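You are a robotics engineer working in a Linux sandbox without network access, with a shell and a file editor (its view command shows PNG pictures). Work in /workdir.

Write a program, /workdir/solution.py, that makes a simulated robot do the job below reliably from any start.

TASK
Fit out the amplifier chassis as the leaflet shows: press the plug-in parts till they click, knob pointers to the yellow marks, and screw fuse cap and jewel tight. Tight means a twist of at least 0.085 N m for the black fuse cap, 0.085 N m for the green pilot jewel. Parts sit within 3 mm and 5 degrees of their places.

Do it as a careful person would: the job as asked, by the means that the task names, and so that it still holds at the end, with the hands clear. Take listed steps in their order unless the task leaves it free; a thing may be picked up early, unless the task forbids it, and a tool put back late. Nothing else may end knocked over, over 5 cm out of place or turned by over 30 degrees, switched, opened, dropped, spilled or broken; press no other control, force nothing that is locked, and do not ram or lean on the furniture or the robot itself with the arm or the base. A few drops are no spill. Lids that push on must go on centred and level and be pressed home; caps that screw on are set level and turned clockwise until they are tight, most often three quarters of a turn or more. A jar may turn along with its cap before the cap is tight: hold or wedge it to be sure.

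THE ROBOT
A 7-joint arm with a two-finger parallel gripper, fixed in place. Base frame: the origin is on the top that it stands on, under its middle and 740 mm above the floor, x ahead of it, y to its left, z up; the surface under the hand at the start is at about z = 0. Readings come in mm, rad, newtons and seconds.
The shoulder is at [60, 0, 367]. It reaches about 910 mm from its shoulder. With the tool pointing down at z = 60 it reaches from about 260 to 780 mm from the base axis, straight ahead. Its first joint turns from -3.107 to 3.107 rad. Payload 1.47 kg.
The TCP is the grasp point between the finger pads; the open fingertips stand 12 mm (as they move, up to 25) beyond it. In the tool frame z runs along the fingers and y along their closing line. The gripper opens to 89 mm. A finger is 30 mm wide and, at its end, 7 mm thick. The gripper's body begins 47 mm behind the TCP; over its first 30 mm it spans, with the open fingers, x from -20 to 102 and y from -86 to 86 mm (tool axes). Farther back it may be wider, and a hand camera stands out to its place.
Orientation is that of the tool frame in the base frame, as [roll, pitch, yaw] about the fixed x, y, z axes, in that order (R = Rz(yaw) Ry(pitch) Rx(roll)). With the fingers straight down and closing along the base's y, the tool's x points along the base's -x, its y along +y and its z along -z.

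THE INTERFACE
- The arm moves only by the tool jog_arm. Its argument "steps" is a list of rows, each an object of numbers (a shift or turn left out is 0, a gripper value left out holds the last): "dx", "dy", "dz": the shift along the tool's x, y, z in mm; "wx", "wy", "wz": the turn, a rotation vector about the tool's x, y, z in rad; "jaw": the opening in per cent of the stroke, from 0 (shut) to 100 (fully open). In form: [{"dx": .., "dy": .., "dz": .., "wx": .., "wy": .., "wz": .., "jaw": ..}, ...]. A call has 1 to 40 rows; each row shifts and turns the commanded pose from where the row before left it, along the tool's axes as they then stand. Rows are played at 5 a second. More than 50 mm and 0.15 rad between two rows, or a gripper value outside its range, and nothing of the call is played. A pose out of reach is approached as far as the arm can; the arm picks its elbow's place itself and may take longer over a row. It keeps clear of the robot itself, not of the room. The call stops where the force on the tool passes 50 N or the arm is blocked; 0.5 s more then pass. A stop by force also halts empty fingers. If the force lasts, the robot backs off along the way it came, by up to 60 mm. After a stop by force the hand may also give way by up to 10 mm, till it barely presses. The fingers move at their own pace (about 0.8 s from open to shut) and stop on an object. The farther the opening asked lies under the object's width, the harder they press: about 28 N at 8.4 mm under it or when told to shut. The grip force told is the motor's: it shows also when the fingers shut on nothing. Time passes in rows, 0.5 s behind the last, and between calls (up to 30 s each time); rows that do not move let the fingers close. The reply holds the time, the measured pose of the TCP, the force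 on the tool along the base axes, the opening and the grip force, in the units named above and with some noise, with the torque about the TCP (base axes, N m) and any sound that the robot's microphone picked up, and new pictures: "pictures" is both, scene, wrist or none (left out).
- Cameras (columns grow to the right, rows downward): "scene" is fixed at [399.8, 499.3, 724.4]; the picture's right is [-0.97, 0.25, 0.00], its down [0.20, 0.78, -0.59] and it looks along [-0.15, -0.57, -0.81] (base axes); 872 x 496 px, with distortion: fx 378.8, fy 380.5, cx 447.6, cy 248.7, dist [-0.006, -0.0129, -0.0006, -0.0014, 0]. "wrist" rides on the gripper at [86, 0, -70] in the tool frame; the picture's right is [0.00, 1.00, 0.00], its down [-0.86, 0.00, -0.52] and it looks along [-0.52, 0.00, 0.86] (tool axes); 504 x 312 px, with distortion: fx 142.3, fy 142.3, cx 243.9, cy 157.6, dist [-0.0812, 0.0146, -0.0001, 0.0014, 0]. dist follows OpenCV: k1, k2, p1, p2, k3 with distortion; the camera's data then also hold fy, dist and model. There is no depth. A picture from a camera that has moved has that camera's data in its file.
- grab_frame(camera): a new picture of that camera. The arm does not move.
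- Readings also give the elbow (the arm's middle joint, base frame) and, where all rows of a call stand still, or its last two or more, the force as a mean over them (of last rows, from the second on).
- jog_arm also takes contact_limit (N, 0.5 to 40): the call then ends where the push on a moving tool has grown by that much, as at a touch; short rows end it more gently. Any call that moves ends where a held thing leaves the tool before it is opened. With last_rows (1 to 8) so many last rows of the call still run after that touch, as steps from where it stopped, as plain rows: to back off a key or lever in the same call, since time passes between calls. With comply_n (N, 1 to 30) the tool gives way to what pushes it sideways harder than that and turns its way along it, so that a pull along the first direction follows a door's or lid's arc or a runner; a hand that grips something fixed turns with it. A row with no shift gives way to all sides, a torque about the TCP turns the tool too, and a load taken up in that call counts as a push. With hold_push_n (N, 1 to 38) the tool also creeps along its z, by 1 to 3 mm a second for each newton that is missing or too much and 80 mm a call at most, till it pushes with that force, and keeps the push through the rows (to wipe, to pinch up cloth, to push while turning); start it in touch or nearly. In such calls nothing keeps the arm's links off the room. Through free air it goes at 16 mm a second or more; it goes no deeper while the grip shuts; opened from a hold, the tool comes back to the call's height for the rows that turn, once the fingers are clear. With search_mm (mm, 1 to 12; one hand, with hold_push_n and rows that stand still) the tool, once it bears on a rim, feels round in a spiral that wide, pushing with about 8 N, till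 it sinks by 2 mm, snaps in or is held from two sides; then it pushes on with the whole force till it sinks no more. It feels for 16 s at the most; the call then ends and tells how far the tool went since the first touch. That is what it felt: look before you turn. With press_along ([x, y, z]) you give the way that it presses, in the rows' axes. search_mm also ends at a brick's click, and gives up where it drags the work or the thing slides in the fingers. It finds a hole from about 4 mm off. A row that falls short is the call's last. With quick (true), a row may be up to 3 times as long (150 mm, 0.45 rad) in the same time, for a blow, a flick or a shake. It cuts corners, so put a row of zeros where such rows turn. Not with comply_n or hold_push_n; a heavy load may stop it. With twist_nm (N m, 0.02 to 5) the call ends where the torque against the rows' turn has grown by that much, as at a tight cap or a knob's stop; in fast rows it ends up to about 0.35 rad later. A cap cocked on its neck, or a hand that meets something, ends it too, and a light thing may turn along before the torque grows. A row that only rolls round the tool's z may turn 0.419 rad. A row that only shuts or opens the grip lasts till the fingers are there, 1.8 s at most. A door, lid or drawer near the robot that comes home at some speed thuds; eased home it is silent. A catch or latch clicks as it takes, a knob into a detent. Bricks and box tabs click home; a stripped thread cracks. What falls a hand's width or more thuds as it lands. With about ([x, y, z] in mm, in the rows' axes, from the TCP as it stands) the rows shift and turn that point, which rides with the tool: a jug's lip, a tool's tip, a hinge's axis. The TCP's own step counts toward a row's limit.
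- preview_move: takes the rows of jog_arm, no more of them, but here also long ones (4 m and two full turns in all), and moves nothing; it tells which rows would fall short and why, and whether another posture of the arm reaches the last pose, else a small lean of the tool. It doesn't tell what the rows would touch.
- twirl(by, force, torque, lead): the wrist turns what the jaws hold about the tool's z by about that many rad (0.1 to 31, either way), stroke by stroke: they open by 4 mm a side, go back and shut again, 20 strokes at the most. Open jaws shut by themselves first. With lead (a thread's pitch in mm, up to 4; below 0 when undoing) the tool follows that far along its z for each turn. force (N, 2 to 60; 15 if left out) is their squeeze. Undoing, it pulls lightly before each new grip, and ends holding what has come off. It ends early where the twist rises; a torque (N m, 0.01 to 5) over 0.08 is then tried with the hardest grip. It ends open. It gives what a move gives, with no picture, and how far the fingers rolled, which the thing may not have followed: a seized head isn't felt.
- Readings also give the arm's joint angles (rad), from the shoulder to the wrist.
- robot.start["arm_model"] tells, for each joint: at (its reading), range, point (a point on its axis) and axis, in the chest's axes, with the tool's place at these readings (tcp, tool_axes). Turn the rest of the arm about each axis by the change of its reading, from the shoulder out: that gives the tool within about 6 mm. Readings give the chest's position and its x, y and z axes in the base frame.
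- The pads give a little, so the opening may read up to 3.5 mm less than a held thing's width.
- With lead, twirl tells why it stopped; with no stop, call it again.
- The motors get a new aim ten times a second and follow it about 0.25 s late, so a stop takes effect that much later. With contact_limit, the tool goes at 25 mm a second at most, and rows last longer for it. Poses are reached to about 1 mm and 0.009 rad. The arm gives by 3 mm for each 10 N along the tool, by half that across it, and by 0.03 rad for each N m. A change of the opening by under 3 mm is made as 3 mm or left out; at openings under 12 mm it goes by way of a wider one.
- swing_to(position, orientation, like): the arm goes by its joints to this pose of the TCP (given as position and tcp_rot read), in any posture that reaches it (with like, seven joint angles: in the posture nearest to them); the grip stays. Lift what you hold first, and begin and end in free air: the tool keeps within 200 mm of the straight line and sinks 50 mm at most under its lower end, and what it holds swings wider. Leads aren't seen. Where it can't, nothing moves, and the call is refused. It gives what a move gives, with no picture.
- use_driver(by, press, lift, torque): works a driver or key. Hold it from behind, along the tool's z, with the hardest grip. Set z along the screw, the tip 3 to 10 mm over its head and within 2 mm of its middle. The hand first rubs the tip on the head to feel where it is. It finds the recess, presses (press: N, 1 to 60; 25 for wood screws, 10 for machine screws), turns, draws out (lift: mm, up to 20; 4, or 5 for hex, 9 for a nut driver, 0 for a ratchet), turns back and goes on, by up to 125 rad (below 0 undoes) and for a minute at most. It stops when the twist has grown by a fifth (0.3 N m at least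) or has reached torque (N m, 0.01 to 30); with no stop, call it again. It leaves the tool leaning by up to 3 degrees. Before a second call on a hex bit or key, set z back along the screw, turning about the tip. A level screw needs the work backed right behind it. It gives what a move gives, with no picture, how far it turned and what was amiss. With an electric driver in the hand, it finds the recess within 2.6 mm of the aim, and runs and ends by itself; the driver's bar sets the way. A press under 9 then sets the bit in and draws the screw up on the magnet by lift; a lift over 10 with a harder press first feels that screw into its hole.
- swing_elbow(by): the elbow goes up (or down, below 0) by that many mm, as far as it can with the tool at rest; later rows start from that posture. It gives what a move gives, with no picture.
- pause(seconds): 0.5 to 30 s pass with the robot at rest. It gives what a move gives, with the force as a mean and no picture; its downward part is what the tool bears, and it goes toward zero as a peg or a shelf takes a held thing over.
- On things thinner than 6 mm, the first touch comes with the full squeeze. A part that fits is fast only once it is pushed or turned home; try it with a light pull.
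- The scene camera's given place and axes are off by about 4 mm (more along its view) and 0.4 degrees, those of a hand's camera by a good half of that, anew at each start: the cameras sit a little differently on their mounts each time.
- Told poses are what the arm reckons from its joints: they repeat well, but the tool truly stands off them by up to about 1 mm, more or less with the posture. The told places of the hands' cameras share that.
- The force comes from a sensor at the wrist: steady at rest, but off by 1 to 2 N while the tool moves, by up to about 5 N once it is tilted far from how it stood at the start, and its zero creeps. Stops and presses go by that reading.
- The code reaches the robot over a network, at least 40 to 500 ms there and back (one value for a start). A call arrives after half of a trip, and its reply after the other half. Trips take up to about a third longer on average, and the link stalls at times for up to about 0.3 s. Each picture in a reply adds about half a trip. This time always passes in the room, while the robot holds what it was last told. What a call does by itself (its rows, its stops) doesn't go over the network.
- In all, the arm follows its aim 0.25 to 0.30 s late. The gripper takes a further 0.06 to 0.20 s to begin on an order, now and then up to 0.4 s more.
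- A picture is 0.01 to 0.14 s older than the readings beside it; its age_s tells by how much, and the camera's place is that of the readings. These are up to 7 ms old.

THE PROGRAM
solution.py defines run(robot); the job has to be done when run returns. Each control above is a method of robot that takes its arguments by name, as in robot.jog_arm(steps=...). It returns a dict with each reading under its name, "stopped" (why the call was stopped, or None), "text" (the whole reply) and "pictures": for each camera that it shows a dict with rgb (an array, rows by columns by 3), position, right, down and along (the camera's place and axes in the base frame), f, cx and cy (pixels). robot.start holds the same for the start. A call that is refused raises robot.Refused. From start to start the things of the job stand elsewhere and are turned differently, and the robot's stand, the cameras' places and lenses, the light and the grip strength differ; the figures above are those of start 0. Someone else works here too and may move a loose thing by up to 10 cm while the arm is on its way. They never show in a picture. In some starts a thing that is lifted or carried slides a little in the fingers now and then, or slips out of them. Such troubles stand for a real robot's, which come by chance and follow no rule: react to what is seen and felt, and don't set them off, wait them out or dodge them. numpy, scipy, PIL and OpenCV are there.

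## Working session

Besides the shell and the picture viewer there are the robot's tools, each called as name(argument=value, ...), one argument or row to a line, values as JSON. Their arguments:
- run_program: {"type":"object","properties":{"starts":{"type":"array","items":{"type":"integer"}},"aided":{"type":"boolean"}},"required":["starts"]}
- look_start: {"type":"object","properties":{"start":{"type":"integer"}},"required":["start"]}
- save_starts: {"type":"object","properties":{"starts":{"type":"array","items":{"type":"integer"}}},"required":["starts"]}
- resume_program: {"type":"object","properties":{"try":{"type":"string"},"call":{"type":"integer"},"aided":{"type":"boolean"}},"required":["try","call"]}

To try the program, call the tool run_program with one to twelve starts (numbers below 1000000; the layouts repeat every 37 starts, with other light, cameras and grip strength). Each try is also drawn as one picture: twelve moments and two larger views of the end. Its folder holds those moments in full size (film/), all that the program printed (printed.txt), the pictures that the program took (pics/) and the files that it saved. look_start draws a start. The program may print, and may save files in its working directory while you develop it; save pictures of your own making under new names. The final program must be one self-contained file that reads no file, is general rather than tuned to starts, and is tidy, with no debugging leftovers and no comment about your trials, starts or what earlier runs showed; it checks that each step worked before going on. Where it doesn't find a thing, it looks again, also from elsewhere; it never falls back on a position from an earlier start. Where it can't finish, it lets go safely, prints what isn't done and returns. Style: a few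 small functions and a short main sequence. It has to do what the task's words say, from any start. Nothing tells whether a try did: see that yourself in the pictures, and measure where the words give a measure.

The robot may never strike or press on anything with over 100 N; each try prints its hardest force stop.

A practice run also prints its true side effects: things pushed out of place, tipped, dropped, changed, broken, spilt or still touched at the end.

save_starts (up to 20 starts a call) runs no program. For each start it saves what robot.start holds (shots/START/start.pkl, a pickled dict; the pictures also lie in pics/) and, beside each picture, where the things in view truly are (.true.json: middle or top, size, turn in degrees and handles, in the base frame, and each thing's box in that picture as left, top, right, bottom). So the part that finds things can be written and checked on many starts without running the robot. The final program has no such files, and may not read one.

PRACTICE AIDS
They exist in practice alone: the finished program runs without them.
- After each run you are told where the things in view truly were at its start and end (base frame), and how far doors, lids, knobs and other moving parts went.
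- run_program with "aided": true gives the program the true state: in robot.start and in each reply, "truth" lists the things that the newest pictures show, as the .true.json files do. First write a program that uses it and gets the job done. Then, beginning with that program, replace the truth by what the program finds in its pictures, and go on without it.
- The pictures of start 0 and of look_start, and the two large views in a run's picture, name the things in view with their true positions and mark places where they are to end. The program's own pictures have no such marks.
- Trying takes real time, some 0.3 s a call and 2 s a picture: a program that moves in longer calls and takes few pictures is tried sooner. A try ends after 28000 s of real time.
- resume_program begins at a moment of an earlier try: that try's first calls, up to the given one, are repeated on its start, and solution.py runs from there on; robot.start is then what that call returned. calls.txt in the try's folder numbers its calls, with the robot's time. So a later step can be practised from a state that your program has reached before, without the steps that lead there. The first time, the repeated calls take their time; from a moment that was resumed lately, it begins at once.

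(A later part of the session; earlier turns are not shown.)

```bash
cd /workdir && cat src/a_geom.py src/b_arm.py
```

```text
import base64
import functools
import io
import itertools
import lzma
from types import SimpleNamespace

import cv2
import numpy as np
from numpy.lib.stride_tricks import sliding_window_view
from scipy.optimize import least_squares
from scipy.spatial.transform import Rotation
from scipy.special import softmax

# ---------------------------------------------------------------- geometry

UP, SKEW = np.array([0.0, 0.0, 1.0]), np.array([0.61, 0.53, 0.59])
CHANCE = np.random.default_rng(0)


def vec(*values):
    return np.array(values, float)


def norm(v):
    return np.sqrt(dot(v, v))


def dot(a, b):
    return np.einsum("...i,...i->...", a, b)


def unit(v):
    return v / np.maximum(norm(v), 1e-9)[..., None]


def wrap(angle):
    return (angle + np.pi) % (2 * np.pi) - np.pi


def heading(angle):
    """The level unit vector at this angle from the base's x."""
    return np.stack([np.cos(angle), np.sin(angle), np.zeros(np.shape(angle))], -1)


def turn(axis, angle):
    """Rotation matrices about x, y or z (axis 0, 1 or 2)."""
    j, k = (axis + 1) % 3, (axis + 2) % 3
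    R = np.zeros(np.shape(angle) + (3, 3))
    R[..., axis, axis] = 1
    R[..., j, j] = R[..., k, k] = np.cos(angle)
    R[..., k, j], R[..., j, k] = np.sin(angle), -np.sin(angle)
    return R


def frame(z, x):
    """Rotation matrices with this z axis and an x axis as near as can be to x."""
    z = unit(z)
    x = unit(x - z * dot(x, z)[..., None])
    return np.stack(np.broadcast_arrays(x, np.cross(z, x), z), -1)


def rotvec(R):
    return Rotation.from_matrix(R).as_rotvec()


def rotation(v):
    return Rotation.from_rotvec(v).as_matrix()


def angle_between(a, b):
    return np.arctan2(norm(np.cross(a, b)), dot(a, b))


def grid(*axes):
    """All combinations of the values, one column for each axis."""
    return np.stack(np.meshgrid(*axes, indexing="ij"), -1).reshape(-1, len(axes)).astype(float)


def climb(score, starts, spread, rounds=10, tries=24):
    """Moves each row of starts to where score is highest nearby. Gives the rows and their scores."""
    x, rng = starts, np.random.default_rng(0)
    for shrink in np.geomspace(1, 0.08, rounds):
        steps = shrink * spread * rng.normal(size=(len(x), tries // 2, x.shape[1]))
        trials = x[:, None] + np.concatenate([steps, -steps, 0 * steps[:, :1]], 1)
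        scores = score(trials)
        best = np.take_along_axis(trials, np.argsort(-scores)[:, :4, None], 1)
        x = vec(0.5, 0.25, 0.15, 0.1) @ best
    return x, score(x[:, None])[:, 0]


class Place:
    """A level frame on the table."""

    def __init__(self, x, y, yaw):
        self.pose, self.R = vec(x, y, yaw), turn(2, yaw)

    def at(self, *local):
        return self.put(vec(*local))

    def put(self, points):
        return vec(*self.pose[:2], 0) + points @ self.R.T

    def take(self, points):
        return (points - vec(*self.pose[:2], 0)) @ self.R

    def box(self, centre, half):
        return Box(self.at(*centre), half, self.R)


class Box:
    def __init__(self, centre, half, R=np.eye(3)):
        self.centre, self.half, self.R = np.asarray(centre, float), np.asarray(half, float), R

    def distance(self, points):
        d = np.abs((points - self.centre) @ self.R) - self.half
        return norm(np.maximum(d, 0)) + np.minimum(d.max(-1), 0)

    def hull(self):
        return self.centre + (grid(*[np.linspace(-1, 1, 9)] * 3) * self.half) @ self.R.T


class Cylinder:
    def __init__(self, foot, axis, length, radius):
        self.centre, self.axis = foot + axis * length / 2, axis
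        self.half = vec(radius, length / 2)

    def distance(self, points):
        offset = points - self.centre
        along = offset @ self.axis
        a = np.sqrt(np.maximum(dot(offset, offset) - along ** 2, 0)) - self.half[0]
        b = np.abs(along) - self.half[1]
        return np.hypot(np.maximum(a, 0), np.maximum(b, 0)) + np.minimum(np.maximum(a, b), 0)

    def hull(self):
        rim = self.half[0] * heading(np.arange(16) * np.pi / 8) @ frame(self.axis, SKEW).T
        return self.centre + np.concatenate([rim - self.half[1] * self.axis, rim + self.half[1] * self.axis])


def clearance(balls, solids, far=40.0):
    """Least gap between sets of balls (..., n, [x, y, z, radius]) and the solids."""
    points, radii = balls[..., :3].reshape(-1, *balls.shape[-2:-1], 3), balls[..., 3].reshape(-1, balls.shape[-2])
    gap = np.full(radii.shape[0], float(far))
    low, high, reach = points.min(0, initial=1e4), points.max(0, initial=-1e4), radii.max(0, initial=0) + far
    for solid in solids:
        near = norm(np.clip(solid.centre, low, high) - solid.centre) < norm(solid.half) + reach
        if near.any():
            gap = np.minimum(gap, (solid.distance(points[:, near]) - radii[:, near]).min(-1))
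    return gap.reshape(balls.shape[:-2])


def carried(balls, p, R):
    """Balls given in a frame, placed at the poses (p, R) of that frame."""
    points = p[..., None, :] + balls[:, :3] @ np.swapaxes(R, -1, -2)
    return np.concatenate([points, np.broadcast_to(balls[:, 3:], points.shape[:-1] + (1,))], -1)


# ---------------------------------------------------------------- the robot's shape and motion

SHOULDER = vec(60, 0, 367)
UPPER_ARM, FOREARM, WRIST = vec(52.5, 0, 293), vec(-77.5, 0, 342.5), vec(-76, 0, 247)
STAND = [Box((5, 40, 85), (135, 170, 15)), Cylinder(vec(0, 0, 0), UP, 70, 110),
         Cylinder(vec(60, 0, 100), UP, 12, 64), Cylinder(vec(60, 0, 100), UP, 190, 48)]
TABLE = Box((0, 0, -50), (2000, 2000, 50))
POSTS = [Cylinder(vec(-100, 170, 100), UP, 900, 35), Cylinder(vec(60, 0, 100), UP, 190, 62)]
JOINT_GIVE, TOOL_GIVE = 1e-6 * vec(0.7, 1.2, 1.5, 1.1, 1.0, 0.9, 1.2), 0.26  # rad for each N mm, mm for each N
FULL_OPENING = 88.9
NOTHING = np.zeros((0, 4))
PAD_WIDTH, PAD_LENGTH = 30.0, 37.0


def fingertip(opening):
    """How far the fingertips stand beyond the TCP."""
    return np.sqrt(55.0 ** 2 - (opening / 2 - 9) ** 2) - 30


@functools.cache
def hand_balls(opening):
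    """The gripper and its camera as balls in the tool frame."""
    y, z = opening / 2, fingertip(opening)
    finger = [grid(np.linspace(-11.5, 11.5, 5), [y + 3.5], z - 3.5 - vec(0, 6, 13, 21, 29, 37), [3.5]),
              grid([-4, 4], [y + 9.5], [z - 12], [4.5]), grid([-3, 3], [y + 12], [z - 21], [6]),
              grid([0], [y + 13], [z - 31], [9]), grid([-8, 8], [y + 11], [z - 47], [8]),
              grid([0], [y + 19], [z - 44], [9]), grid([0], [y + 26], [z - 59], [9]),
              grid([0], [0.75 * y + 46], [-40 - 0.72 * y], [11])]
    body = [grid([-7, 6, 19], np.linspace(-41, 41, 5), [-61], [13]), grid([3, 13], [-31, 0, 31], [-84], [23]),
            grid([-7, 13], [-31, 0, 31], [-106], [23]), grid([0], [-12, 12], [-135, -160], [40]),
            grid([-46], [-12, 12], [-97, -113], [16]), grid([93], [0], [-85], [20]),
            grid([66], [0], [-104], [12]), grid([0], [0], [-200, -240], [48])]
    finger = np.concatenate(finger)
    return np.concatenate([finger, finger * (1, -1, 1, 1)] + body)


def hand_clearance(opening, p, R, solids, far=40.0):
    """The gap between the hand and the solids at each of many poses."""
    return np.concatenate([clearance(carried(hand_balls(opening), p[i:i + 400], R[i:i + 400]), solids, far)
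                           for i in range(0, len(p) + 1, 400)])


def forward(q):
    """The tool's pose, and the arm's links as balls, at joint angles q."""
    R3 = turn(2, q[..., 0]) @ turn(1, q[..., 1]) @ turn(2, q[..., 2])
    R4 = R3 @ turn(1, q[..., 3])
    R6 = R4 @ turn(2, q[..., 4]) @ turn(1, q[..., 5])
    elbow = SHOULDER + R3 @ UPPER_ARM
    wrist = elbow + R4 @ FOREARM
    links = [carried(grid([0], [0], [-100], [62]), elbow, R3), carried(grid([0], [-45, 45], [0], [58]), elbow, R3),
             carried(grid([0], [0], [-260, -180, -100], [52]), wrist, R4),
             carried(grid([0], [-40, 40], [0], [50]), wrist, R6)]
    return wrist + R6 @ WRIST, R6 @ turn(2, q[..., 6] + np.pi), np.concatenate(links, -2)


def bearing(p):
    """The way in which points lie from the shoulder, as an angle from the base's x."""
    return np.arctan2(p[..., 1], p[..., 0] - SHOULDER[0])


def postures(p, R, limits, q7=np.linspace(-2.95, 2.95, 60)):
    """All joint angles that give this tool pose without winding the arm up, over a range of angles of the last joint."""
    R6 = R @ turn(2, -q7 - np.pi)
    span = p - R6 @ WRIST - SHOULDER
    d, l1, l2 = norm(span), norm(UPPER_ARM), norm(FOREARM)
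    sx, sz = dot(span, R6[..., 0]), dot(span, R6[..., 2])
    with np.errstate(invalid="ignore"):
        q4 = np.arccos((d * d - l1 * l1 - l2 * l2) / (2 * l1 * l2))
        q4 += np.arctan2(UPPER_ARM[0], UPPER_ARM[2]) - np.arctan2(FOREARM[0], FOREARM[2])
        span4 = FOREARM + turn(1, -q4) @ UPPER_ARM
        spread = np.arccos(span4[:, 2] / np.hypot(sx, sz))
    found = []
    for side in (1, -1):
        q6 = wrap(-np.arctan2(sx, sz) - side * spread)
        R5 = R6 @ turn(1, -q6)
        q5 = wrap(np.arctan2(0, span4[:, 0]) - np.arctan2(dot(span, R5[..., 1]), dot(span, R5[..., 0])))
        R3 = R5 @ turn(2, -q5) @ turn(1, -q4)
        q1, q3 = np.arctan2(R3[:, 1, 2], R3[:, 0, 2]), np.arctan2(R3[:, 2, 1], -R3[:, 2, 0])
        q2 = np.arccos(np.clip(R3[:, 2, 2], -1, 1))
        found += [np.stack([q1, q2, q3, q4, q5, q6, q7], 1),
                  np.stack([wrap(q1 + np.pi), -q2, wrap(q3 + np.pi), q4, q5, q6, q7], 1)]
    q = np.concatenate(found)
    winding = np.abs(q[:, 0] + q[:, 2] - bearing(p))
    return q[((q > limits[0] + 0.06) & (q < limits[1] - 0.06)).all(1) & (winding < 2.5)]


def jacobian(q):
    """How the tool's place (in units of 300 mm) and turn follow from the joints."""
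    p, R, _ = forward(np.concatenate([q[..., None, :], q[..., None, :] + 1e-4 * np.eye(7)], -2))
    W = R[..., 1:, :, :] @ np.swapaxes(R[..., :1, :, :], -1, -2)
    spin = np.stack([W[..., 2, 1], W[..., 0, 2], W[..., 1, 0]], -1)
    return np.swapaxes(np.concatenate([(p[..., 1:, :] - p[..., :1, :]) / 300, spin], -1), -1, -2) / 1e-4


def row(shift, spin):
    return dict(zip(("dx", "dy", "dz", "wx", "wy", "wz"), map(float, [*shift, *spin])))


class Trouble(Exception):
    """A step did not go as planned."""


class Arm:
    def __init__(self, robot):
        self.robot = robot
        self.limits = np.array(robot.start["arm_model"]["range"]).T
        self.load, self.bias, self.barred = NOTHING, np.zeros(6), []
        self.clicked = self.bumped = False
        self.note(robot.start)

    def note(self, reply):
        self.reply, self.q = reply, vec(*reply["joint angles"])
        self.p, self.R = vec(*reply["position"]), Rotation.from_euler("xyz", reply["tcp_rot"]).as_matrix()
        self.opening, self.wrench = reply["opening"], np.r_[reply["contact_force"], reply["ft_torque"]]
        self.force, self.torque = np.split(self.wrench - self.bias, 2)
        self.clicked |= "snap" in reply.get("heard", "")
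        self.bumped |= "passed its limit" in (reply["stopped"] or "")
        if "out of reach" in reply.get("text", ""):
            self.barred.append((self.p, self.R))
        return reply

    def jog(self, rows, **options):
        return self.note(self.robot.jog_arm(steps=rows, **options))

    def line(self, p, R=None, step=30.0, rest=0, **options):
        """Moves the tool straight to a pose, by step mm a row, and rests there for some rows."""
        R = self.R if R is None else R
        spin = rotvec(self.R.T @ R)
        n = int(np.clip(np.ceil(max(norm(p - self.p) / step, norm(spin) / 0.12)), 1, 40 - rest))
        rows = [row((p - self.p) / n @ self.R @ rotation(spin * i / n), spin / n) for i in range(n)]
        return self.jog(rows + [{}] * rest, **options)

    def go(self, p, R=None, step=30.0, tolerance=2, **options):
        """Moves the tool straight to a pose in free air and checks that it got there."""
        for _ in range(2):
            if self.line(p, R, step, rest=1, **options)["stopped"]:
                raise Trouble(f"the arm {self.reply['stopped']}")
            if norm(self.p - p) < tolerance:
                return
        raise Trouble("the arm fell short")

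    def bear(self, force, p, R):
        """Pushes straight down with about this force while the tool stays over the pose (p, R).
        The joints give under a load, and not only upward, so their aim is set against that."""
        J = jacobian(self.q) * vec(300, 300, 300, 1, 1, 1)[:, None]
        excess = self.force * (UP if force and self.opening < 2.5 else 1) - force * UP
        aim = ((J * JOINT_GIVE) @ J[:3].T + TOOL_GIVE * np.eye(6, 3)) @ excess
        aim += 0.7 * np.r_[(p - self.p) * (1, 1, 0), rotvec(R @ self.R.T)]
        return self.jog([row(aim[:3] @ self.R, aim[3:] @ self.R), {}, {}])

    def pushing(self, force):
        """The options of a call that keeps a downward push."""
        return dict(hold_push_n=force, press_along=(-UP @ self.R).tolist())

    def roll(self, angle, centre, step, rest=0, **options):
        """Turns the tool about the upright through centre, by step rad a row, and rests for some rows."""
        count, pivot = int(np.ceil(abs(angle) / step)), (centre - self.p) * (1, 1, 0) @ self.R
        return self.jog([row(0 * UP, UP @ self.R * angle / count)] * count + [{}] * rest, about=pivot.tolist(), **options)

    def ease(self):
        """Takes a push off."""
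        for _ in range(3):
            if norm(self.force) > 3:
                self.bear(0, self.p, self.R)

    def tare(self):
        """Takes the force and torque that show now, with nothing touched, for zero."""
        self.bias, self.force, self.torque = self.wrench, np.zeros(3), np.zeros(3)

    def twist(self, centre):
        """The torque on the tool about the upright through centre."""
        return self.torque[2] + np.cross(self.p - centre, self.force)[2] / 1000

    def jaws(self, opening):
        return self.jog([{"jaw": float(np.clip(100 * opening / FULL_OPENING, 0, 100))}])

    def body_clearance(self, q, solids, opening):
        """Gaps of the hand with its load, and of the links, to the solids and to the robot itself."""
        p, R, links = forward(q)
        hand = carried(np.concatenate([hand_balls(opening)[::2], hand_balls(opening)[-40:], self.load]), p, R)
        bulge = SHOULDER + (turn(2, q[..., :1]) @ vec(0, 30, -95))
        to_shoulder = (np.minimum(norm(hand[..., :3] - SHOULDER) - 103, norm(hand[..., :3] - bulge) - 124)
                       - hand[..., 3]).min(-1)
        to_forearm = (norm(hand[..., -40:, None, :3] - links[..., None, :5, :3])
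                      - hand[..., -40:, None, 3] - links[..., None, :5, 3]).min((-1, -2))
        own = np.minimum(np.minimum(to_shoulder, to_forearm), clearance(hand, STAND + POSTS))
        return clearance(hand, solids + [TABLE]), np.minimum(clearance(links, solids + STAND + POSTS[:1] + [TABLE]), own + 15)

    def posture_for(self, poses, solids, opening):
        """Joint angles at the first pose from which the arm can run through the others, and their cost."""
        path = [postures(*poses[0], self.limits)]
        if not len(path[0]) or any(norm(p - at) < 40 and norm(R - axes).max() < 0.3
                                   for p, R in poses for at, axes in self.barred):
            return None, np.inf
        cost = np.zeros(len(path[0]))
        for p, R in poses[1:]:
            nearby = postures(p, R, self.limits)
            if not len(nearby):
                return None, np.inf
            jump = norm(path[-1][:, None] - nearby)
            path.append(nearby[jump.argmin(1)])
            cost += jump.min(1) ** 2 + 10 * (jump.min(1) > 1.0)
        path = np.array(path)
        margin = np.minimum(path - self.limits[0], self.limits[1] - path).min((0, 2))
        weakest = np.linalg.svd(jacobian(path), compute_uv=False)[..., -1].min(0)
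        gap = self.body_clearance(path, solids, opening)[1].min(0)
        elbow = forward(path)[2][..., 1:3, 2].mean((0, 2))
        cost += 4 * np.maximum(0.4 - margin, 0) + 20 * np.maximum(0.15 - weakest, 0) + (660 - elbow) / 200
        cost += (40 - gap) / 30 + 10 * (gap < 15)
        cost = np.where(cost < 9, cost + 0.12 * np.abs(path[0] - self.q).sum(1), np.inf)
        return (path[0, cost.argmin()], cost.min()) if cost.min() < np.inf else (None, np.inf)

    def passable(self, a, b, ends, solids):
        """Whether straight moves of the joints from a to b touch nothing and keep the hand downward and near its line.
        Next to the ends of the way the room may be as tight as it is there."""
        t = np.linspace(0, 1, 6 + int(5 * norm(b - a).max(initial=0)))[:, None]
        q = a[:, None] + t * (b - a)[:, None]
        p, R, _ = forward(q)
        upturn = R[..., 2, 2].max(1) - R[:, [0, -1], 2, 2].max(1)
        stray = norm(p - p[:, :1] - t * (p[:, -1:] - p[:, :1])).max(1)
        sink = p[:, [0, -1], 2].min(1) - p[..., 2].min(1)
        free = (stray < 170) & (sink < 40) & (upturn < 0.25) & (R[..., 2, 2].max(1) < -0.1)
        free &= (np.abs(bearing(p)).max(1) < 2.6) & (p[..., 2].max(1) < 650)
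        if free.any():
            hand, links = self.body_clearance(q[free], solids, self.opening)
            hand_room, link_room = (gap.min() - 1 for gap in self.body_clearance(ends, solids, self.opening))
            away = 40 * norm(q[free, :, None] - ends).min(-1)
            free[free] = ((hand > np.minimum(25, np.clip(hand_room, 0, 9) + away)) & (links > min(link_room, 25))).all(1)
        return free

    def route(self, goal, solids):
        """Joint waypoints to the goal along which nothing is touched; none if there is no such way.
        Trees of free moves grow from both ends until they meet."""
        ends = np.array([self.q, goal])
        trees, fresh = [[[self.q]], [[goal]]], [[self.q]]
        for count, spread in enumerate(np.geomspace(0.15, 1.6, 40)):
            tree = trees[1 - count % 2]
            tips, new = (np.reshape([way[-1] for way in ways], (-1, 7)) for ways in (tree, fresh))
            nearest = norm(new[:, None] - tips).argmin(1)
            joined = [fresh[i] + tree[nearest[i]][::-1] for i in np.flatnonzero(self.passable(new, tips[nearest], ends, solids))]
            if joined:
                way = np.array(min(joined, key=lambda way: norm(np.diff(way, axis=0)).sum()))
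                return self.shortened(way[::-1] if count % 2 else way, solids)
            aims = self.q + CHANCE.random((60, 1)) * (goal - self.q) + spread * CHANCE.normal(size=(60, 7))
            aims = np.clip(aims, *(self.limits + [[0.1], [-0.1]]))
            nearest = norm(aims[:, None] - tips).argmin(1)
            steps = aims - tips[nearest]
            aims = tips[nearest] + unit(steps) * np.minimum(norm(steps), CHANCE.uniform(0.3, 1.5, 60))[:, None]
            fresh = [tree[nearest[i]] + [aims[i]] for i in np.flatnonzero(self.passable(tips[nearest], aims, ends, solids))]
            tree += fresh
        return []

    def shortened(self, way, solids):
        """The waypoints after the first that a way can't do without."""
        kept = [0]
        while (i := kept[-1]) < len(way) - 1:
            free = self.passable(way[i] + 0 * way[i + 1:], way[i + 1:], way[[0, -1]], solids)
            kept.append(i + 1 + np.flatnonzero(free).max(initial=0))
        return list(way[kept[1:]])

    def leg(self, q, splits=3):
        """Goes straight by the joints to a posture, in pieces if it is refused as a whole. Tells whether it did."""
        p, R, _ = forward(q)
        try:
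            self.note(self.robot.swing_to(position=p.tolist(), like=q.tolist(),
                                          orientation=Rotation.from_matrix(R).as_euler("xyz").tolist()))
        except self.robot.Refused:
            return splits > 0 and self.leg((self.q + q) / 2, splits - 1) and self.leg(q, splits - 1)
        if self.reply["stopped"]:
            raise Trouble(f"the arm {self.reply['stopped']}")
        return True

    def retreat(self):
        """Lifts the hand out of close quarters, to where it is easily turned."""
        outward = (self.p - SHOULDER) * (1, 1, 0)
        self.line(self.p + 60 * UP, step=15, contact_limit=10)
        self.line(vec(*self.p[:2], 340) + unit(outward) * (np.clip(norm(outward), 330, 600) - norm(outward)))

    def swing(self, goal, solids):
        """Goes to a posture, round the solids. Tells whether it did."""
        for _ in range(3):
            way = self.route(goal, solids)
            if way and all(map(self.leg, way)):
                return True
            if self.p[2] < 320:
                self.retreat()
            elif not way:
                break
        return False
```

```bash
cd /workdir && cat src/c_view.py src/d_chassis.py src/e_parts.py src/f_bench.py
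```

```text
# ---------------------------------------------------------------- pictures

DECK_TOP, BLOCK_FACE, PRINT, CLOTH, FIRST_KIND = range(1, 6)


def network(rgb, channels, layers, outputs, weights):
    """Runs a small convolutional network over a picture; its outputs are maps. The layers are
    b: a residual block, d: down to half the size, u: up again. The weights are signed bytes, packed."""
    stream = io.BytesIO(lzma.decompress(base64.b85decode("".join(weights.split()))))

    def take(*shape):
        return np.frombuffer(stream.read(np.prod(shape)), np.int8).reshape(shape) / np.float32(48)

    tones = np.log((np.pad(rgb, ((1, 1), (1, 1), (0, 0)), "edge") + np.float32(8)) / 128)
    tones = tones @ np.float32([[-1.2, 4.8, 0], [-0.4, -8.4, 1.5], [1.6, 3.6, 0]]) + np.float32([1.2, 0, 0])
    x = np.tensordot(sliding_window_view(tones, (4, 4), (0, 1))[::2, ::2], take(3, 4, 4, channels), 3) + take(channels)
    skipped = []
    for layer in layers:
        if layer == "d":
            skipped.append(x)
            x = cv2.resize(x, None, fx=0.5, fy=0.5)
        elif layer == "u":
            x = (cv2.resize(x, None, fx=2, fy=2) + skipped.pop()) / 2
        else:
            hidden = np.maximum(np.tensordot(x, take(channels, channels), 1) + take(channels), 0)
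            x = x + cv2.merge([cv2.filter2D(plane, -1, take(3, 3), borderType=cv2.BORDER_CONSTANT)
                               for plane in cv2.split(hidden)])
    return np.tensordot(x, take(channels, outputs), 1) + take(outputs)


class View:
    """A picture with its camera. mount corrects the camera's given place and axes."""

    def __init__(self, picture, mount=np.zeros(6)):
        self.rgb = picture["rgb"].astype(np.uint8)
        self.told_p = vec(*picture["position"])
        self.told_R = Rotation.from_matrix(vec(picture["right"], picture["down"], picture["along"]).T).as_matrix()
        self.f, self.middle = vec(picture["f"], picture.get("fy", picture["f"])), vec(picture["cx"], picture["cy"])
        self.dist, self.size = vec(*picture["dist"]), vec(*self.rgb.shape[1::-1])
        self.clear = np.ones(self.rgb.shape[:2], np.uint8)
        self.remount(mount)
        self.read()

    def read(self):
        """Notes, as bytes, the chance of each class at each pixel, and the lead of each kind of part over them."""
        height, width = self.clear.shape
        maps = network(np.pad(self.rgb, ((0, -height % 16), (0, -width % 16), (0, 0)), "edge"), **CLASS_NET)
        chances = np.moveaxis(softmax(cv2.resize(maps, None, fx=2, fy=2)[:height, :width], -1), -1, 0).copy()
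        self.classes = np.uint8(255 * chances[:FIRST_KIND])
        leads = np.arctanh(0.9 * (chances[FIRST_KIND:] - chances[:FIRST_KIND].sum(0)))
        self.evidence = dict(zip(KINDS, np.uint8(128.5 + 86 * leads)))

    def remount(self, mount):
        self.mount, self.p, self.R = mount, self.told_p + self.told_R @ mount[:3], self.told_R @ rotation(mount[3:])

    def project(self, points):
        """Columns and rows of points; points outside the field of view land outside the picture."""
        local = (points - self.p.astype(points.dtype)) @ self.R.astype(points.dtype)
        depth = np.maximum(local[..., 2], 1e-3)
        x, y = local[..., 0] / depth, local[..., 1] / depth
        k1, k2, p1, p2, k3, fx, fy, cx, cy = np.r_[self.dist, self.f, self.middle].tolist()
        r2 = np.minimum(x * x + y * y, 1.3 * float(norm(self.size / 2 / self.f)) ** 2)
        gain = 1 + r2 * (k1 + r2 * (k2 + r2 * k3)) + 2 * (p1 * np.clip(y, -3, 3) + p2 * np.clip(x, -3, 3))
        return np.stack([(x * gain + p2 * r2) * fx + cx, (y * gain + p1 * r2) * fy + cy], -1)

    def pick(self, image, points):
        """Values of an image of this picture's size where the points show, zero outside it."""
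        return sample(image, self.project(points))

    def outline(self, points, grow=0):
        """A mask of the pixels that the hull of the points covers, grown by some pixels."""
        mask = np.zeros_like(self.clear)
        ahead = points[unit(points - self.p) @ self.R[:, 2] > 0.15]
        if len(ahead) > 2:
            corners = cv2.convexHull(np.round(self.project(ahead)).astype(np.int32))
            cv2.fillConvexPoly(mask, corners, 1)
            if grow:
                cv2.polylines(mask, [corners], True, 1, 2 * grow)
        return mask > 0

    def hide(self, balls):
        """Marks what these balls cover as not to be trusted."""
        for ball in balls[(balls[:, :3] - self.p) @ self.R[:, 2] > balls[:, 3]]:
            sight = frame(ball[:3] - self.p, self.R[:, 0])
            self.clear[self.outline(ball[:3] + (ball[3] + 2) * heading(np.arange(12) * np.pi / 6) @ sight.T)] = 0


def sample(image, pixels):
    flat = np.clip(pixels, -9, 9999).astype(np.float32).reshape(-1, 2)
    rows = np.concatenate([flat, np.zeros((1024 - len(flat) % 1024, 2), np.float32)]).reshape(-1, 1024, 2)
    values = cv2.remap(image, rows, None, cv2.INTER_LINEAR)
    return values.reshape((-1,) + image.shape[2:])[:len(flat)].reshape(pixels.shape[:-1] + image.shape[2:])


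def disc(radius):
    return cv2.getStructuringElement(cv2.MORPH_ELLIPSE, (2 * radius + 1,) * 2)


def sheet(xs, ys, z):
    """A level sheet of points, x growing to the right and y downward."""
    return np.stack(np.broadcast_arrays(xs, ys[:, None], z), -1)


def overhead(views, label, points):
    """The chance of a class at the points, the nearest views counting most."""
    total, weights = 0, 1e-12
    for view in views:
        pixels = view.project(points.astype(np.float32))
        weight = sample(view.clear, pixels) * (200 / norm(points - view.p)) ** 6
        total, weights = total + weight * sample(view.classes[label], pixels), weights + weight
    return np.float32(total / weights / 255)

# ---------------------------------------------------------------- the chassis

DECK = 52.0
PREAMPS = [(-155, -2), (-100, -2), (-45, -2)]
OUTPUTS, RECTIFIER = [(-68, 65), (-3, 65)], (64, 65)
CLAMPS, LINK = [(22, -4), (87, -4)], (152, -10)
SHAFTS, PILOT, FUSE = [(-155, -70), (-100, -70), (-45, -70), (10, -70)], (85, -70), (152, -70)


def ring(inner, outer):
    return lambda x, y: np.abs(np.hypot(x, y) - (inner + outer) / 2) < (outer - inner) / 2, outer + 3, outer + 3


def word(width):
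    return lambda x, y: (np.abs(x) < width / 2) & (np.abs(y) < 2.25), width / 2 + 3, 5.25


ARROW = lambda x, y: (y < 3) & (np.abs(x) < (y + 6) / 2), 7.5, 7.5
MARKS = ([(vec(x, y, DECK + 7.3), ring(6.5, 13)) for x, y in PREAMPS]
         + [(vec(x, y, DECK + 12.6), ring(10, 17.5)) for x, y in OUTPUTS]
         + [(vec(x, y, DECK + 14), ring(15.7, 18.5)) for x, y in CLAMPS]
         + [(vec(x, y + 22.05, DECK), ARROW) for x, y in SHAFTS]
         + [(vec(x - 0.55, y - below, DECK), word(width)) for (x, y), below, width in zip(
             PREAMPS + OUTPUTS + [RECTIFIER, LINK] + SHAFTS + [PILOT, FUSE],
             [22.9] * 3 + [24.95] * 3 + [21.3] + [21.05] * 6, (27, 27, 27, 26, 26, 31, 14, 17, 19, 28, 29, 18, 17))])


def rough_chassis(views):
    """The chassis' place from pictures taken high above it, or None. Its back is toward the leaflet."""
    cells = sheet(np.arange(-500, 900, 4.0), np.arange(-800, 800, 4.0), DECK)
    deck = cv2.morphologyEx(np.uint8(overhead(views, DECK_TOP, cells) > 0.5), cv2.MORPH_OPEN, disc(2))
    deck = cv2.morphologyEx(cv2.morphologyEx(deck, cv2.MORPH_CLOSE, disc(3)), cv2.MORPH_OPEN, disc(4))
    count, labels, stats, _ = cv2.connectedComponentsWithStats(deck)
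    if count < 2:
        return None
    middle, size, angle = cv2.minAreaRect(np.float32(cells[labels == 1 + stats[1:, 4].argmax(), :2]))
    if np.abs(np.sort(size) - (200, 380)).max() > 35:
        return None
    places = [Place(*middle, np.radians(angle + 90 * (size[1] > size[0]) + flip)) for flip in (0, 180)]
    behind = grid(np.arange(-200, 200, 20), np.arange(230, 330, 20), [DECK])
    return max(places, key=lambda place: overhead(views, PRINT, place.put(behind)).mean())


def sight_mark(view, place, mark, reach):
    """The pixel at which a mark shows within reach mm of where it is expected, or None."""
    (centre, (inside, half_x, half_y)), n = mark, int(2 * reach)
    xs, ys = (np.arange(-int(2 * half) - n, int(2 * half) + n + 1) / 2 for half in (half_x, half_y))
    pixels = view.project(place.put(centre + sheet(xs, ys, 0)))
    blur = 0.8 / min(norm(pixels[0, 1] - pixels[0, 0]), norm(pixels[1, 0] - pixels[0, 0]))
    if blur > 3.6 or sample(view.clear, pixels[n:-n, n:-n]).min() < 1:
        return None
    pattern = cv2.GaussianBlur(inside(*np.meshgrid(xs, ys)).astype(np.float32), (0, 0), blur)[n:-n, n:-n]
    match = cv2.matchTemplate(sample(view.rgb[..., 0].astype(np.float32), pixels), pattern, cv2.TM_CCOEFF_NORMED)
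    row, column = np.unravel_index(match.argmax(), match.shape)
    if not (0 < row < 2 * n and 0 < column < 2 * n and match.max() > 0.78):
        return None
    peak = [i - n + (a - c) / (a - 2 * b + c) / 2
            for i, (a, b, c) in ((column, match[row, column - 1:column + 2]), (row, match[row - 1:row + 2, column]))]
    return view.project(place.put(centre + vec(*peak, 0) / 2))


def fit_chassis(views, place, reaches=(4, 2.5), calibrate=False):
    """The chassis' place from its marks, with the camera's mount if asked, and the number of marks that agree."""
    guess, mount, start = place.pose, views[0].mount, place.pose
    for reach in reaches:
        sights = [[(mark[0], pixel) for mark in MARKS
                   if (pixel := sight_mark(view, Place(*guess), mark, reach)) is not None] for view in views]
        if sum(map(len, sights)) < 3:
            return place, 0

        def misses(x):
            for view in views:
                view.remount(x[3:] if calibrate else mount)
            miss = [view.project(Place(*x[:3]).put(np.array([s[0] for s in seen]))) - [s[1] for s in seen]
                    for view, seen in zip(views, sights) if seen]
            return np.r_[(x[:3] - start) * (0.01, 0.01, 3), x[3:] * vec(0.1, 0.1, 0.1, 50, 50, 50)[:len(x) - 3],
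                         np.concatenate(miss).ravel()]

        fit = least_squares(misses, np.r_[guess, views[0].mount] if calibrate else guess, loss="cauchy", f_scale=0.5,
                            x_scale="jac")
        guess, miss = fit.x[:3], misses(fit.x)[len(fit.x):].reshape(-1, 2)
    return Place(*guess), int((norm(miss) < 0.8).sum())

# ---------------------------------------------------------------- the parts


class Kind:
    """A round part. profile gives its radius at some heights over its foot; grip is the height down to which the
    fingers reach when it is fitted, tilt that of its axis when it lies, sunk its depth in a block's hole,
    and rise how far it is lifted to clear its socket."""

    def __init__(self, name, profile, grip, tilt=90, sunk=0, rise=42):
        self.name, self.grip, self.tilt, self.sunk, self.rise = name, grip, np.radians(tilt), sunk, rise
        self.corners = vec((0, 0), *profile, (profile[-1][0], 0))
        self.length, self.radius = self.corners.max(0)
        self.spans = [(a[0], b[0], max(a[1], b[1])) for a, b in zip(self.corners, self.corners[1:]) if b[0] > a[0]]
        heights = np.r_[self.corners[1:-1, 0], np.linspace(0.01, self.length - 0.01, 2 + int(self.length / 14))]
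        radii = np.r_[self.corners[1:-1, 1], np.interp(heights[len(profile):], *self.corners.T)]
        self.skin = (heading(np.arange(12) * np.pi / 6)[:, None] * radii[:, None]
                     + np.outer(heights - self.length / 2, UP)).reshape(-1, 3)

    def drop(self, axes):
        """How far its lowest point lies under its middle."""
        rise = axes[..., 2:]
        return (self.corners[:, 1] * np.sqrt(np.abs(1 - rise ** 2)) - (self.corners[:, 0] - self.length / 2) * rise).max(-1)

    @functools.cache
    def surface(self, count):
        """Points spread over the part as it shows from +x, measured from its middle, and their normals,
        which are as long as the area that they stand for."""
        steps, t = np.diff(self.corners, axis=0), (np.arange(400) + 0.5) / 400
        line, slope = self.corners[:-1, None] + t[:, None] * steps[:, None], unit(steps)
        facing = np.where(np.abs(slope[:, 1]) < 0.15, 0.5, 1)
        area = np.cumsum(2 * np.pi * line[..., 1] * (facing * norm(steps))[:, None] / len(t))
        piece, i = np.divmod(np.searchsorted(area, (np.arange(count) + 0.5) / count * area[-1]), len(t))
        outward = heading(wrap(2.39996 * np.arange(count)) * facing[piece])
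        points = outward * line[piece, i, 1:] + np.outer(line[piece, i, 0] - self.length / 2, UP)
        normals = outward * slope[piece, :1] - np.outer(slope[piece, 1], UP)
        return np.float32(points), np.float32(normals * area[-1] / count)


KINDS = OUTPUT_VALVE, RECTIFIER_VALVE, CAPACITOR, PREAMP_VALVE, CAN, LINK_PLUG, CARTRIDGE, FUSE_CAP, BULB, JEWEL, KNOB = (
    Kind("output valve", [(0, 9.5), (12, 9.5), (12, 16), (36, 16), (78, 15.3), (88, 11), (93, 1)], 55, sunk=12),
    Kind("rectifier valve", [(0, 9.5), (12, 9.5), (12, 16), (36, 16), (45, 14.5), (66, 18.7), (86, 14), (95, 10), (99, 1)],
         54, tilt=86, sunk=12),
    Kind("capacitor", [(0, 15), (62, 15)], 38),
    Kind("preamp valve", [(0, 6), (7, 6), (8, 10.5), (46, 10.5), (53, 7), (59, 1)], 24, sunk=7),
    Kind("screening can", [(0, 14.4), (64, 14.4)], 40, rise=78),
    Kind("link plug", [(0, 6), (7, 6), (7, 12), (25, 12)], 11, sunk=7),
    Kind("fuse", [(0, 3.2), (32, 3.2)], 21.5, sunk=13),
    Kind("fuse cap", [(0, 10.3), (28, 10.3)], 10),
    Kind("pilot bulb", [(0, 4.5), (12, 4.5), (17, 5.4), (22, 4), (24, 1)], 14, sunk=12),
    Kind("jewel", [(0, 12.4), (17, 12.4), (22, 11), (27, 7), (29, 1)], 6),
    Kind("knob", [(0, 14), (3, 14), (3, 11.3), (19, 10.5)], 6, tilt=99))


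class Part:
    def __init__(self, kind, middle, axis=UP):
        self.kind, self.middle, self.axis, self.sureness = kind, middle, axis, 1.0

    def at(self, height):
        return self.middle + np.multiply.outer(height - self.kind.length / 2, self.axis)

    def solids(self):
        return [Cylinder(self.at(low), self.axis, high - low, radius) for low, high, radius in self.kind.spans]

    def hull(self):
        return self.middle + self.kind.skin @ frame(self.axis, SKEW).T

    def balls(self):
        radius = min(self.kind.radius, self.kind.length / 2)
        return np.c_[self.at(np.linspace(radius, self.kind.length - radius, 5)), np.full(5, self.kind.radius)]


# In the leaflet's order: the kind, its sockets, the height of its foot when it is home and that under which
# it has entered, and the push that it is given in the fingers.
LEAFLET = [(OUTPUT_VALVE, OUTPUTS, 53.5, 60.5, 26), (RECTIFIER_VALVE, [RECTIFIER], 53.5, 60.5, 26),
           (CAPACITOR, CLAMPS, 51.6, 61, 12), (PREAMP_VALVE, PREAMPS, 52.4, 58.2, 26), (CAN, PREAMPS, 51.1, 55.5, 8),
           (LINK_PLUG, [LINK], 52.5, 57.8, 26), (CARTRIDGE, [FUSE], 51.5, 57, 0), (FUSE_CAP, [FUSE], 61.0, 66.5, 0),
           (BULB, [PILOT], 52.1, 59, 26), (JEWEL, [PILOT], 56.8, 62.5, 0), (KNOB, SHAFTS, 54.1, 63, 0)]

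# ---------------------------------------------------------------- the bench round the chassis

BLOCK_TOP, BLOCK_HALF = 18.0, vec(85, 125)
HOLES = [[(PREAMP_VALVE, x, 28, 7.5) for x in (-57, 0, 57)],
         [(OUTPUT_VALVE, -57, 92, 11), (OUTPUT_VALVE, 0, 92, 11), (RECTIFIER_VALVE, 57, 92, 11),
          (LINK_PLUG, -57, -33, 7.5), (CARTRIDGE, -57, -93, 4), (BULB, 0, -93, 5.3)]]


class Heap:
    """A crumpled cloth, given by a mask of its footprint over a grid of 4 mm from corner."""

    def __init__(self, mask, place, corner):
        self.place, self.corner = place, corner
        self.map = 4 * (cv2.distanceTransform(1 - mask, cv2.DIST_L2, 5) - cv2.distanceTransform(mask, cv2.DIST_L2, 5))
        cells = place.put(np.c_[12 * np.argwhere(mask[::3, ::3])[:, ::-1] + corner, np.full(mask[::3, ::3].sum(), 18)])
        self.balls = np.c_[cells, np.full(len(cells), 9)]
        self.centre, self.half = cells.mean(0), np.ptp(cells, axis=0) * 0.7 + 80 * UP

    def distance(self, points):
        cells = np.clip((self.place.take(points)[..., :2] - self.corner) / 4, 0, vec(*self.map.shape[::-1]) - 1)
        return np.maximum(sample(self.map, cells) + np.maximum(points[..., 2] - 30, 0) / 2, points[..., 2] - 105)


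def fit_border(image, axes, corner, start, half, edges):
    """The place of a rectangle that is lighter than its surroundings in a map with 2 mm cells from corner.
    edges are the outward directions of the sides that count."""
    t = np.linspace(-0.97, 0.97, 40)[:, None]
    rim = np.concatenate([(edge + t * vec(-edge[1], edge[0])) * half for edge in vec(*edges)])
    outward = np.repeat(vec(*edges), len(t), 0)

    def contrast(poses, reach):
        R = turn(2, poses[..., 2])[..., :2, :2]
        values = [sample(image, (poses[..., None, :2] + (rim + k * outward) @ np.swapaxes(R, -1, -2) - corner) / 2)
                  for k in np.linspace(-reach, reach, 6)]
        return np.tanh(sum(values[:3]) - sum(values[3:])).mean(-1)

    poses = vec(*start, 0) + grid([-20, 20], [-60, -20, 20, 60], [0])
    for reach in (25, 8, 3):
        poses, scores = climb(lambda x: contrast(x, reach), poses, vec(0.6, 0.6, 0.003) * reach)
    x, y, yaw = poses[scores.argmax()]
    return Place(*axes.at(x, y, 0)[:2], axes.pose[2] + yaw), scores.max()


def leaflet_solids(front):
    """The tent-shaped leaflet whose front edge lies along the x of this place."""
    lean = turn(0, np.radians(-29))
    return [Box(front.put(lean @ vec(0, 6, 152)), (218, 8, 155), front.R @ lean), front.box((0, 150, 55), (218, 88, 55))]


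class Bench:
    """What stands on the table besides the parts: the chassis, two blocks, the leaflet and cloths."""

    def __init__(self, views, chassis):
        self.chassis, corner = chassis, vec(-680, -300)
        points = chassis.put(sheet(np.arange(corner[0], 680, 2), np.arange(corner[1], 460, 2), BLOCK_TOP))
        faces = overhead(views, BLOCK_FACE, points)
        blocks = [fit_border(faces, chassis, corner, (x, 20), BLOCK_HALF, [(1, 0), (-1, 0), (0, 1), (0, -1)])
                  for x in (-310, 310)]
        front = fit_border(overhead(views, PRINT, points), chassis, corner, (0, 220), vec(210, 8), [(1, 0), (-1, 0), (0, -1)])
        self.blocks, self.scores = [block[0] for block in blocks], [blocks[0][1], blocks[1][1], front[1]]
        self.front = Place(*front[0].at(0, -17, 0)[:2], front[0].pose[2])
        self.leaflet = leaflet_solids(self.front)
        self.body = [chassis.box((0, 0, DECK / 2), (190, 100, DECK / 2)), chassis.box((-151, 65, 74), (28, 29, 24)),
                     chassis.box((148, 65, 77), (35, 31, 25))]
        points = points[::2, ::2]
        apart = clearance(np.dstack([points, 0 * points[..., 0]])[..., None, :], self.leaflet + self.body + STAND) > 5
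        mask = cv2.morphologyEx(np.uint8(apart & (overhead(views, CLOTH, points) > 0.3)), cv2.MORPH_OPEN, disc(2))
        count, labels, stats, _ = cv2.connectedComponentsWithStats(mask)
        self.cloths = [Heap(cv2.morphologyEx(cv2.dilate(np.uint8(labels == i), disc(2)), cv2.MORPH_CLOSE, disc(8)), chassis, corner)
                       for i in range(1, count) if stats[i, 4] > 400]
        self.slabs = [block.box((0, 0, BLOCK_TOP / 2), (*BLOCK_HALF, BLOCK_TOP / 2)) for block in self.blocks]
        self.holes = [(kind, block.at(x, y, BLOCK_TOP), radius)
                      for block, holes in zip(self.blocks, HOLES) for kind, x, y, radius in holes]
        self.holes += [(kind, chassis.at(*socket, home + 1.5 + kind.sunk), 0) for kind, sockets, home, *_ in LEAFLET for socket in sockets]
        self.sockets = [Cylinder(chassis.at(x, y, DECK), UP, height, radius) for places, height, radius in (
            (PREAMPS + [LINK], 8, 13), (OUTPUTS + [RECTIFIER], 13, 18), (CLAMPS, 14, 19), (SHAFTS, 17, 5),
            ([PILOT], 11, 11), ([FUSE], 18, 9)) for x, y in places]
        self.solids = self.body + self.slabs + self.leaflet + self.cloths
        self.ground = np.zeros((1000, 1000), np.float32)
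        for solid in self.slabs + self.body + self.sockets:
            rim = solid.hull() - 1.5 * np.sign((solid.hull() - solid.centre) @ chassis.R) @ chassis.R.T
            corners = cv2.convexHull(np.int32(8 * (rim[:, :2] + 1000)))
            cv2.fillConvexPoly(self.ground, corners, solid.hull()[:, 2].max(), cv2.LINE_8, 4)

    def level(self, points):
        """The height of what lies under the points: table, block or chassis."""
        return sample(self.ground, (points[..., :2] + 1000) / 2)

    def headroom(self, view):
        """For each pixel, 255 less the height under which the bench's fittings or the hand hide things."""
        image = np.full_like(view.clear, 255)
        for solid in sorted(self.slabs + self.body + self.sockets, key=lambda solid: solid.hull()[:, 2].max()):
            hull = solid.hull()
            image[view.outline(hull[hull[:, 2] > hull[:, 2].max() - 0.1])] = 255 - hull[:, 2].max()
        return image * view.clear

    def free_spots(self, near, solids):
        """Places on the table with room for a part and the hand, the best first."""
        spots = self.chassis.put(grid(np.arange(-500, 501, 20), np.arange(-190, 171, 20), [0]))
        room = clearance(np.c_[spots + 10 * UP, np.zeros(len(spots))][:, None], solids + STAND, 90)
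        merit = room - 0.04 * norm(spots - near) - 0.2 * np.abs(norm(spots - SHOULDER * (1, 1, 0)) - 480)
        return spots[room > 52][thinned(spots[room > 52], merit[room > 52], 50, 8)]
```

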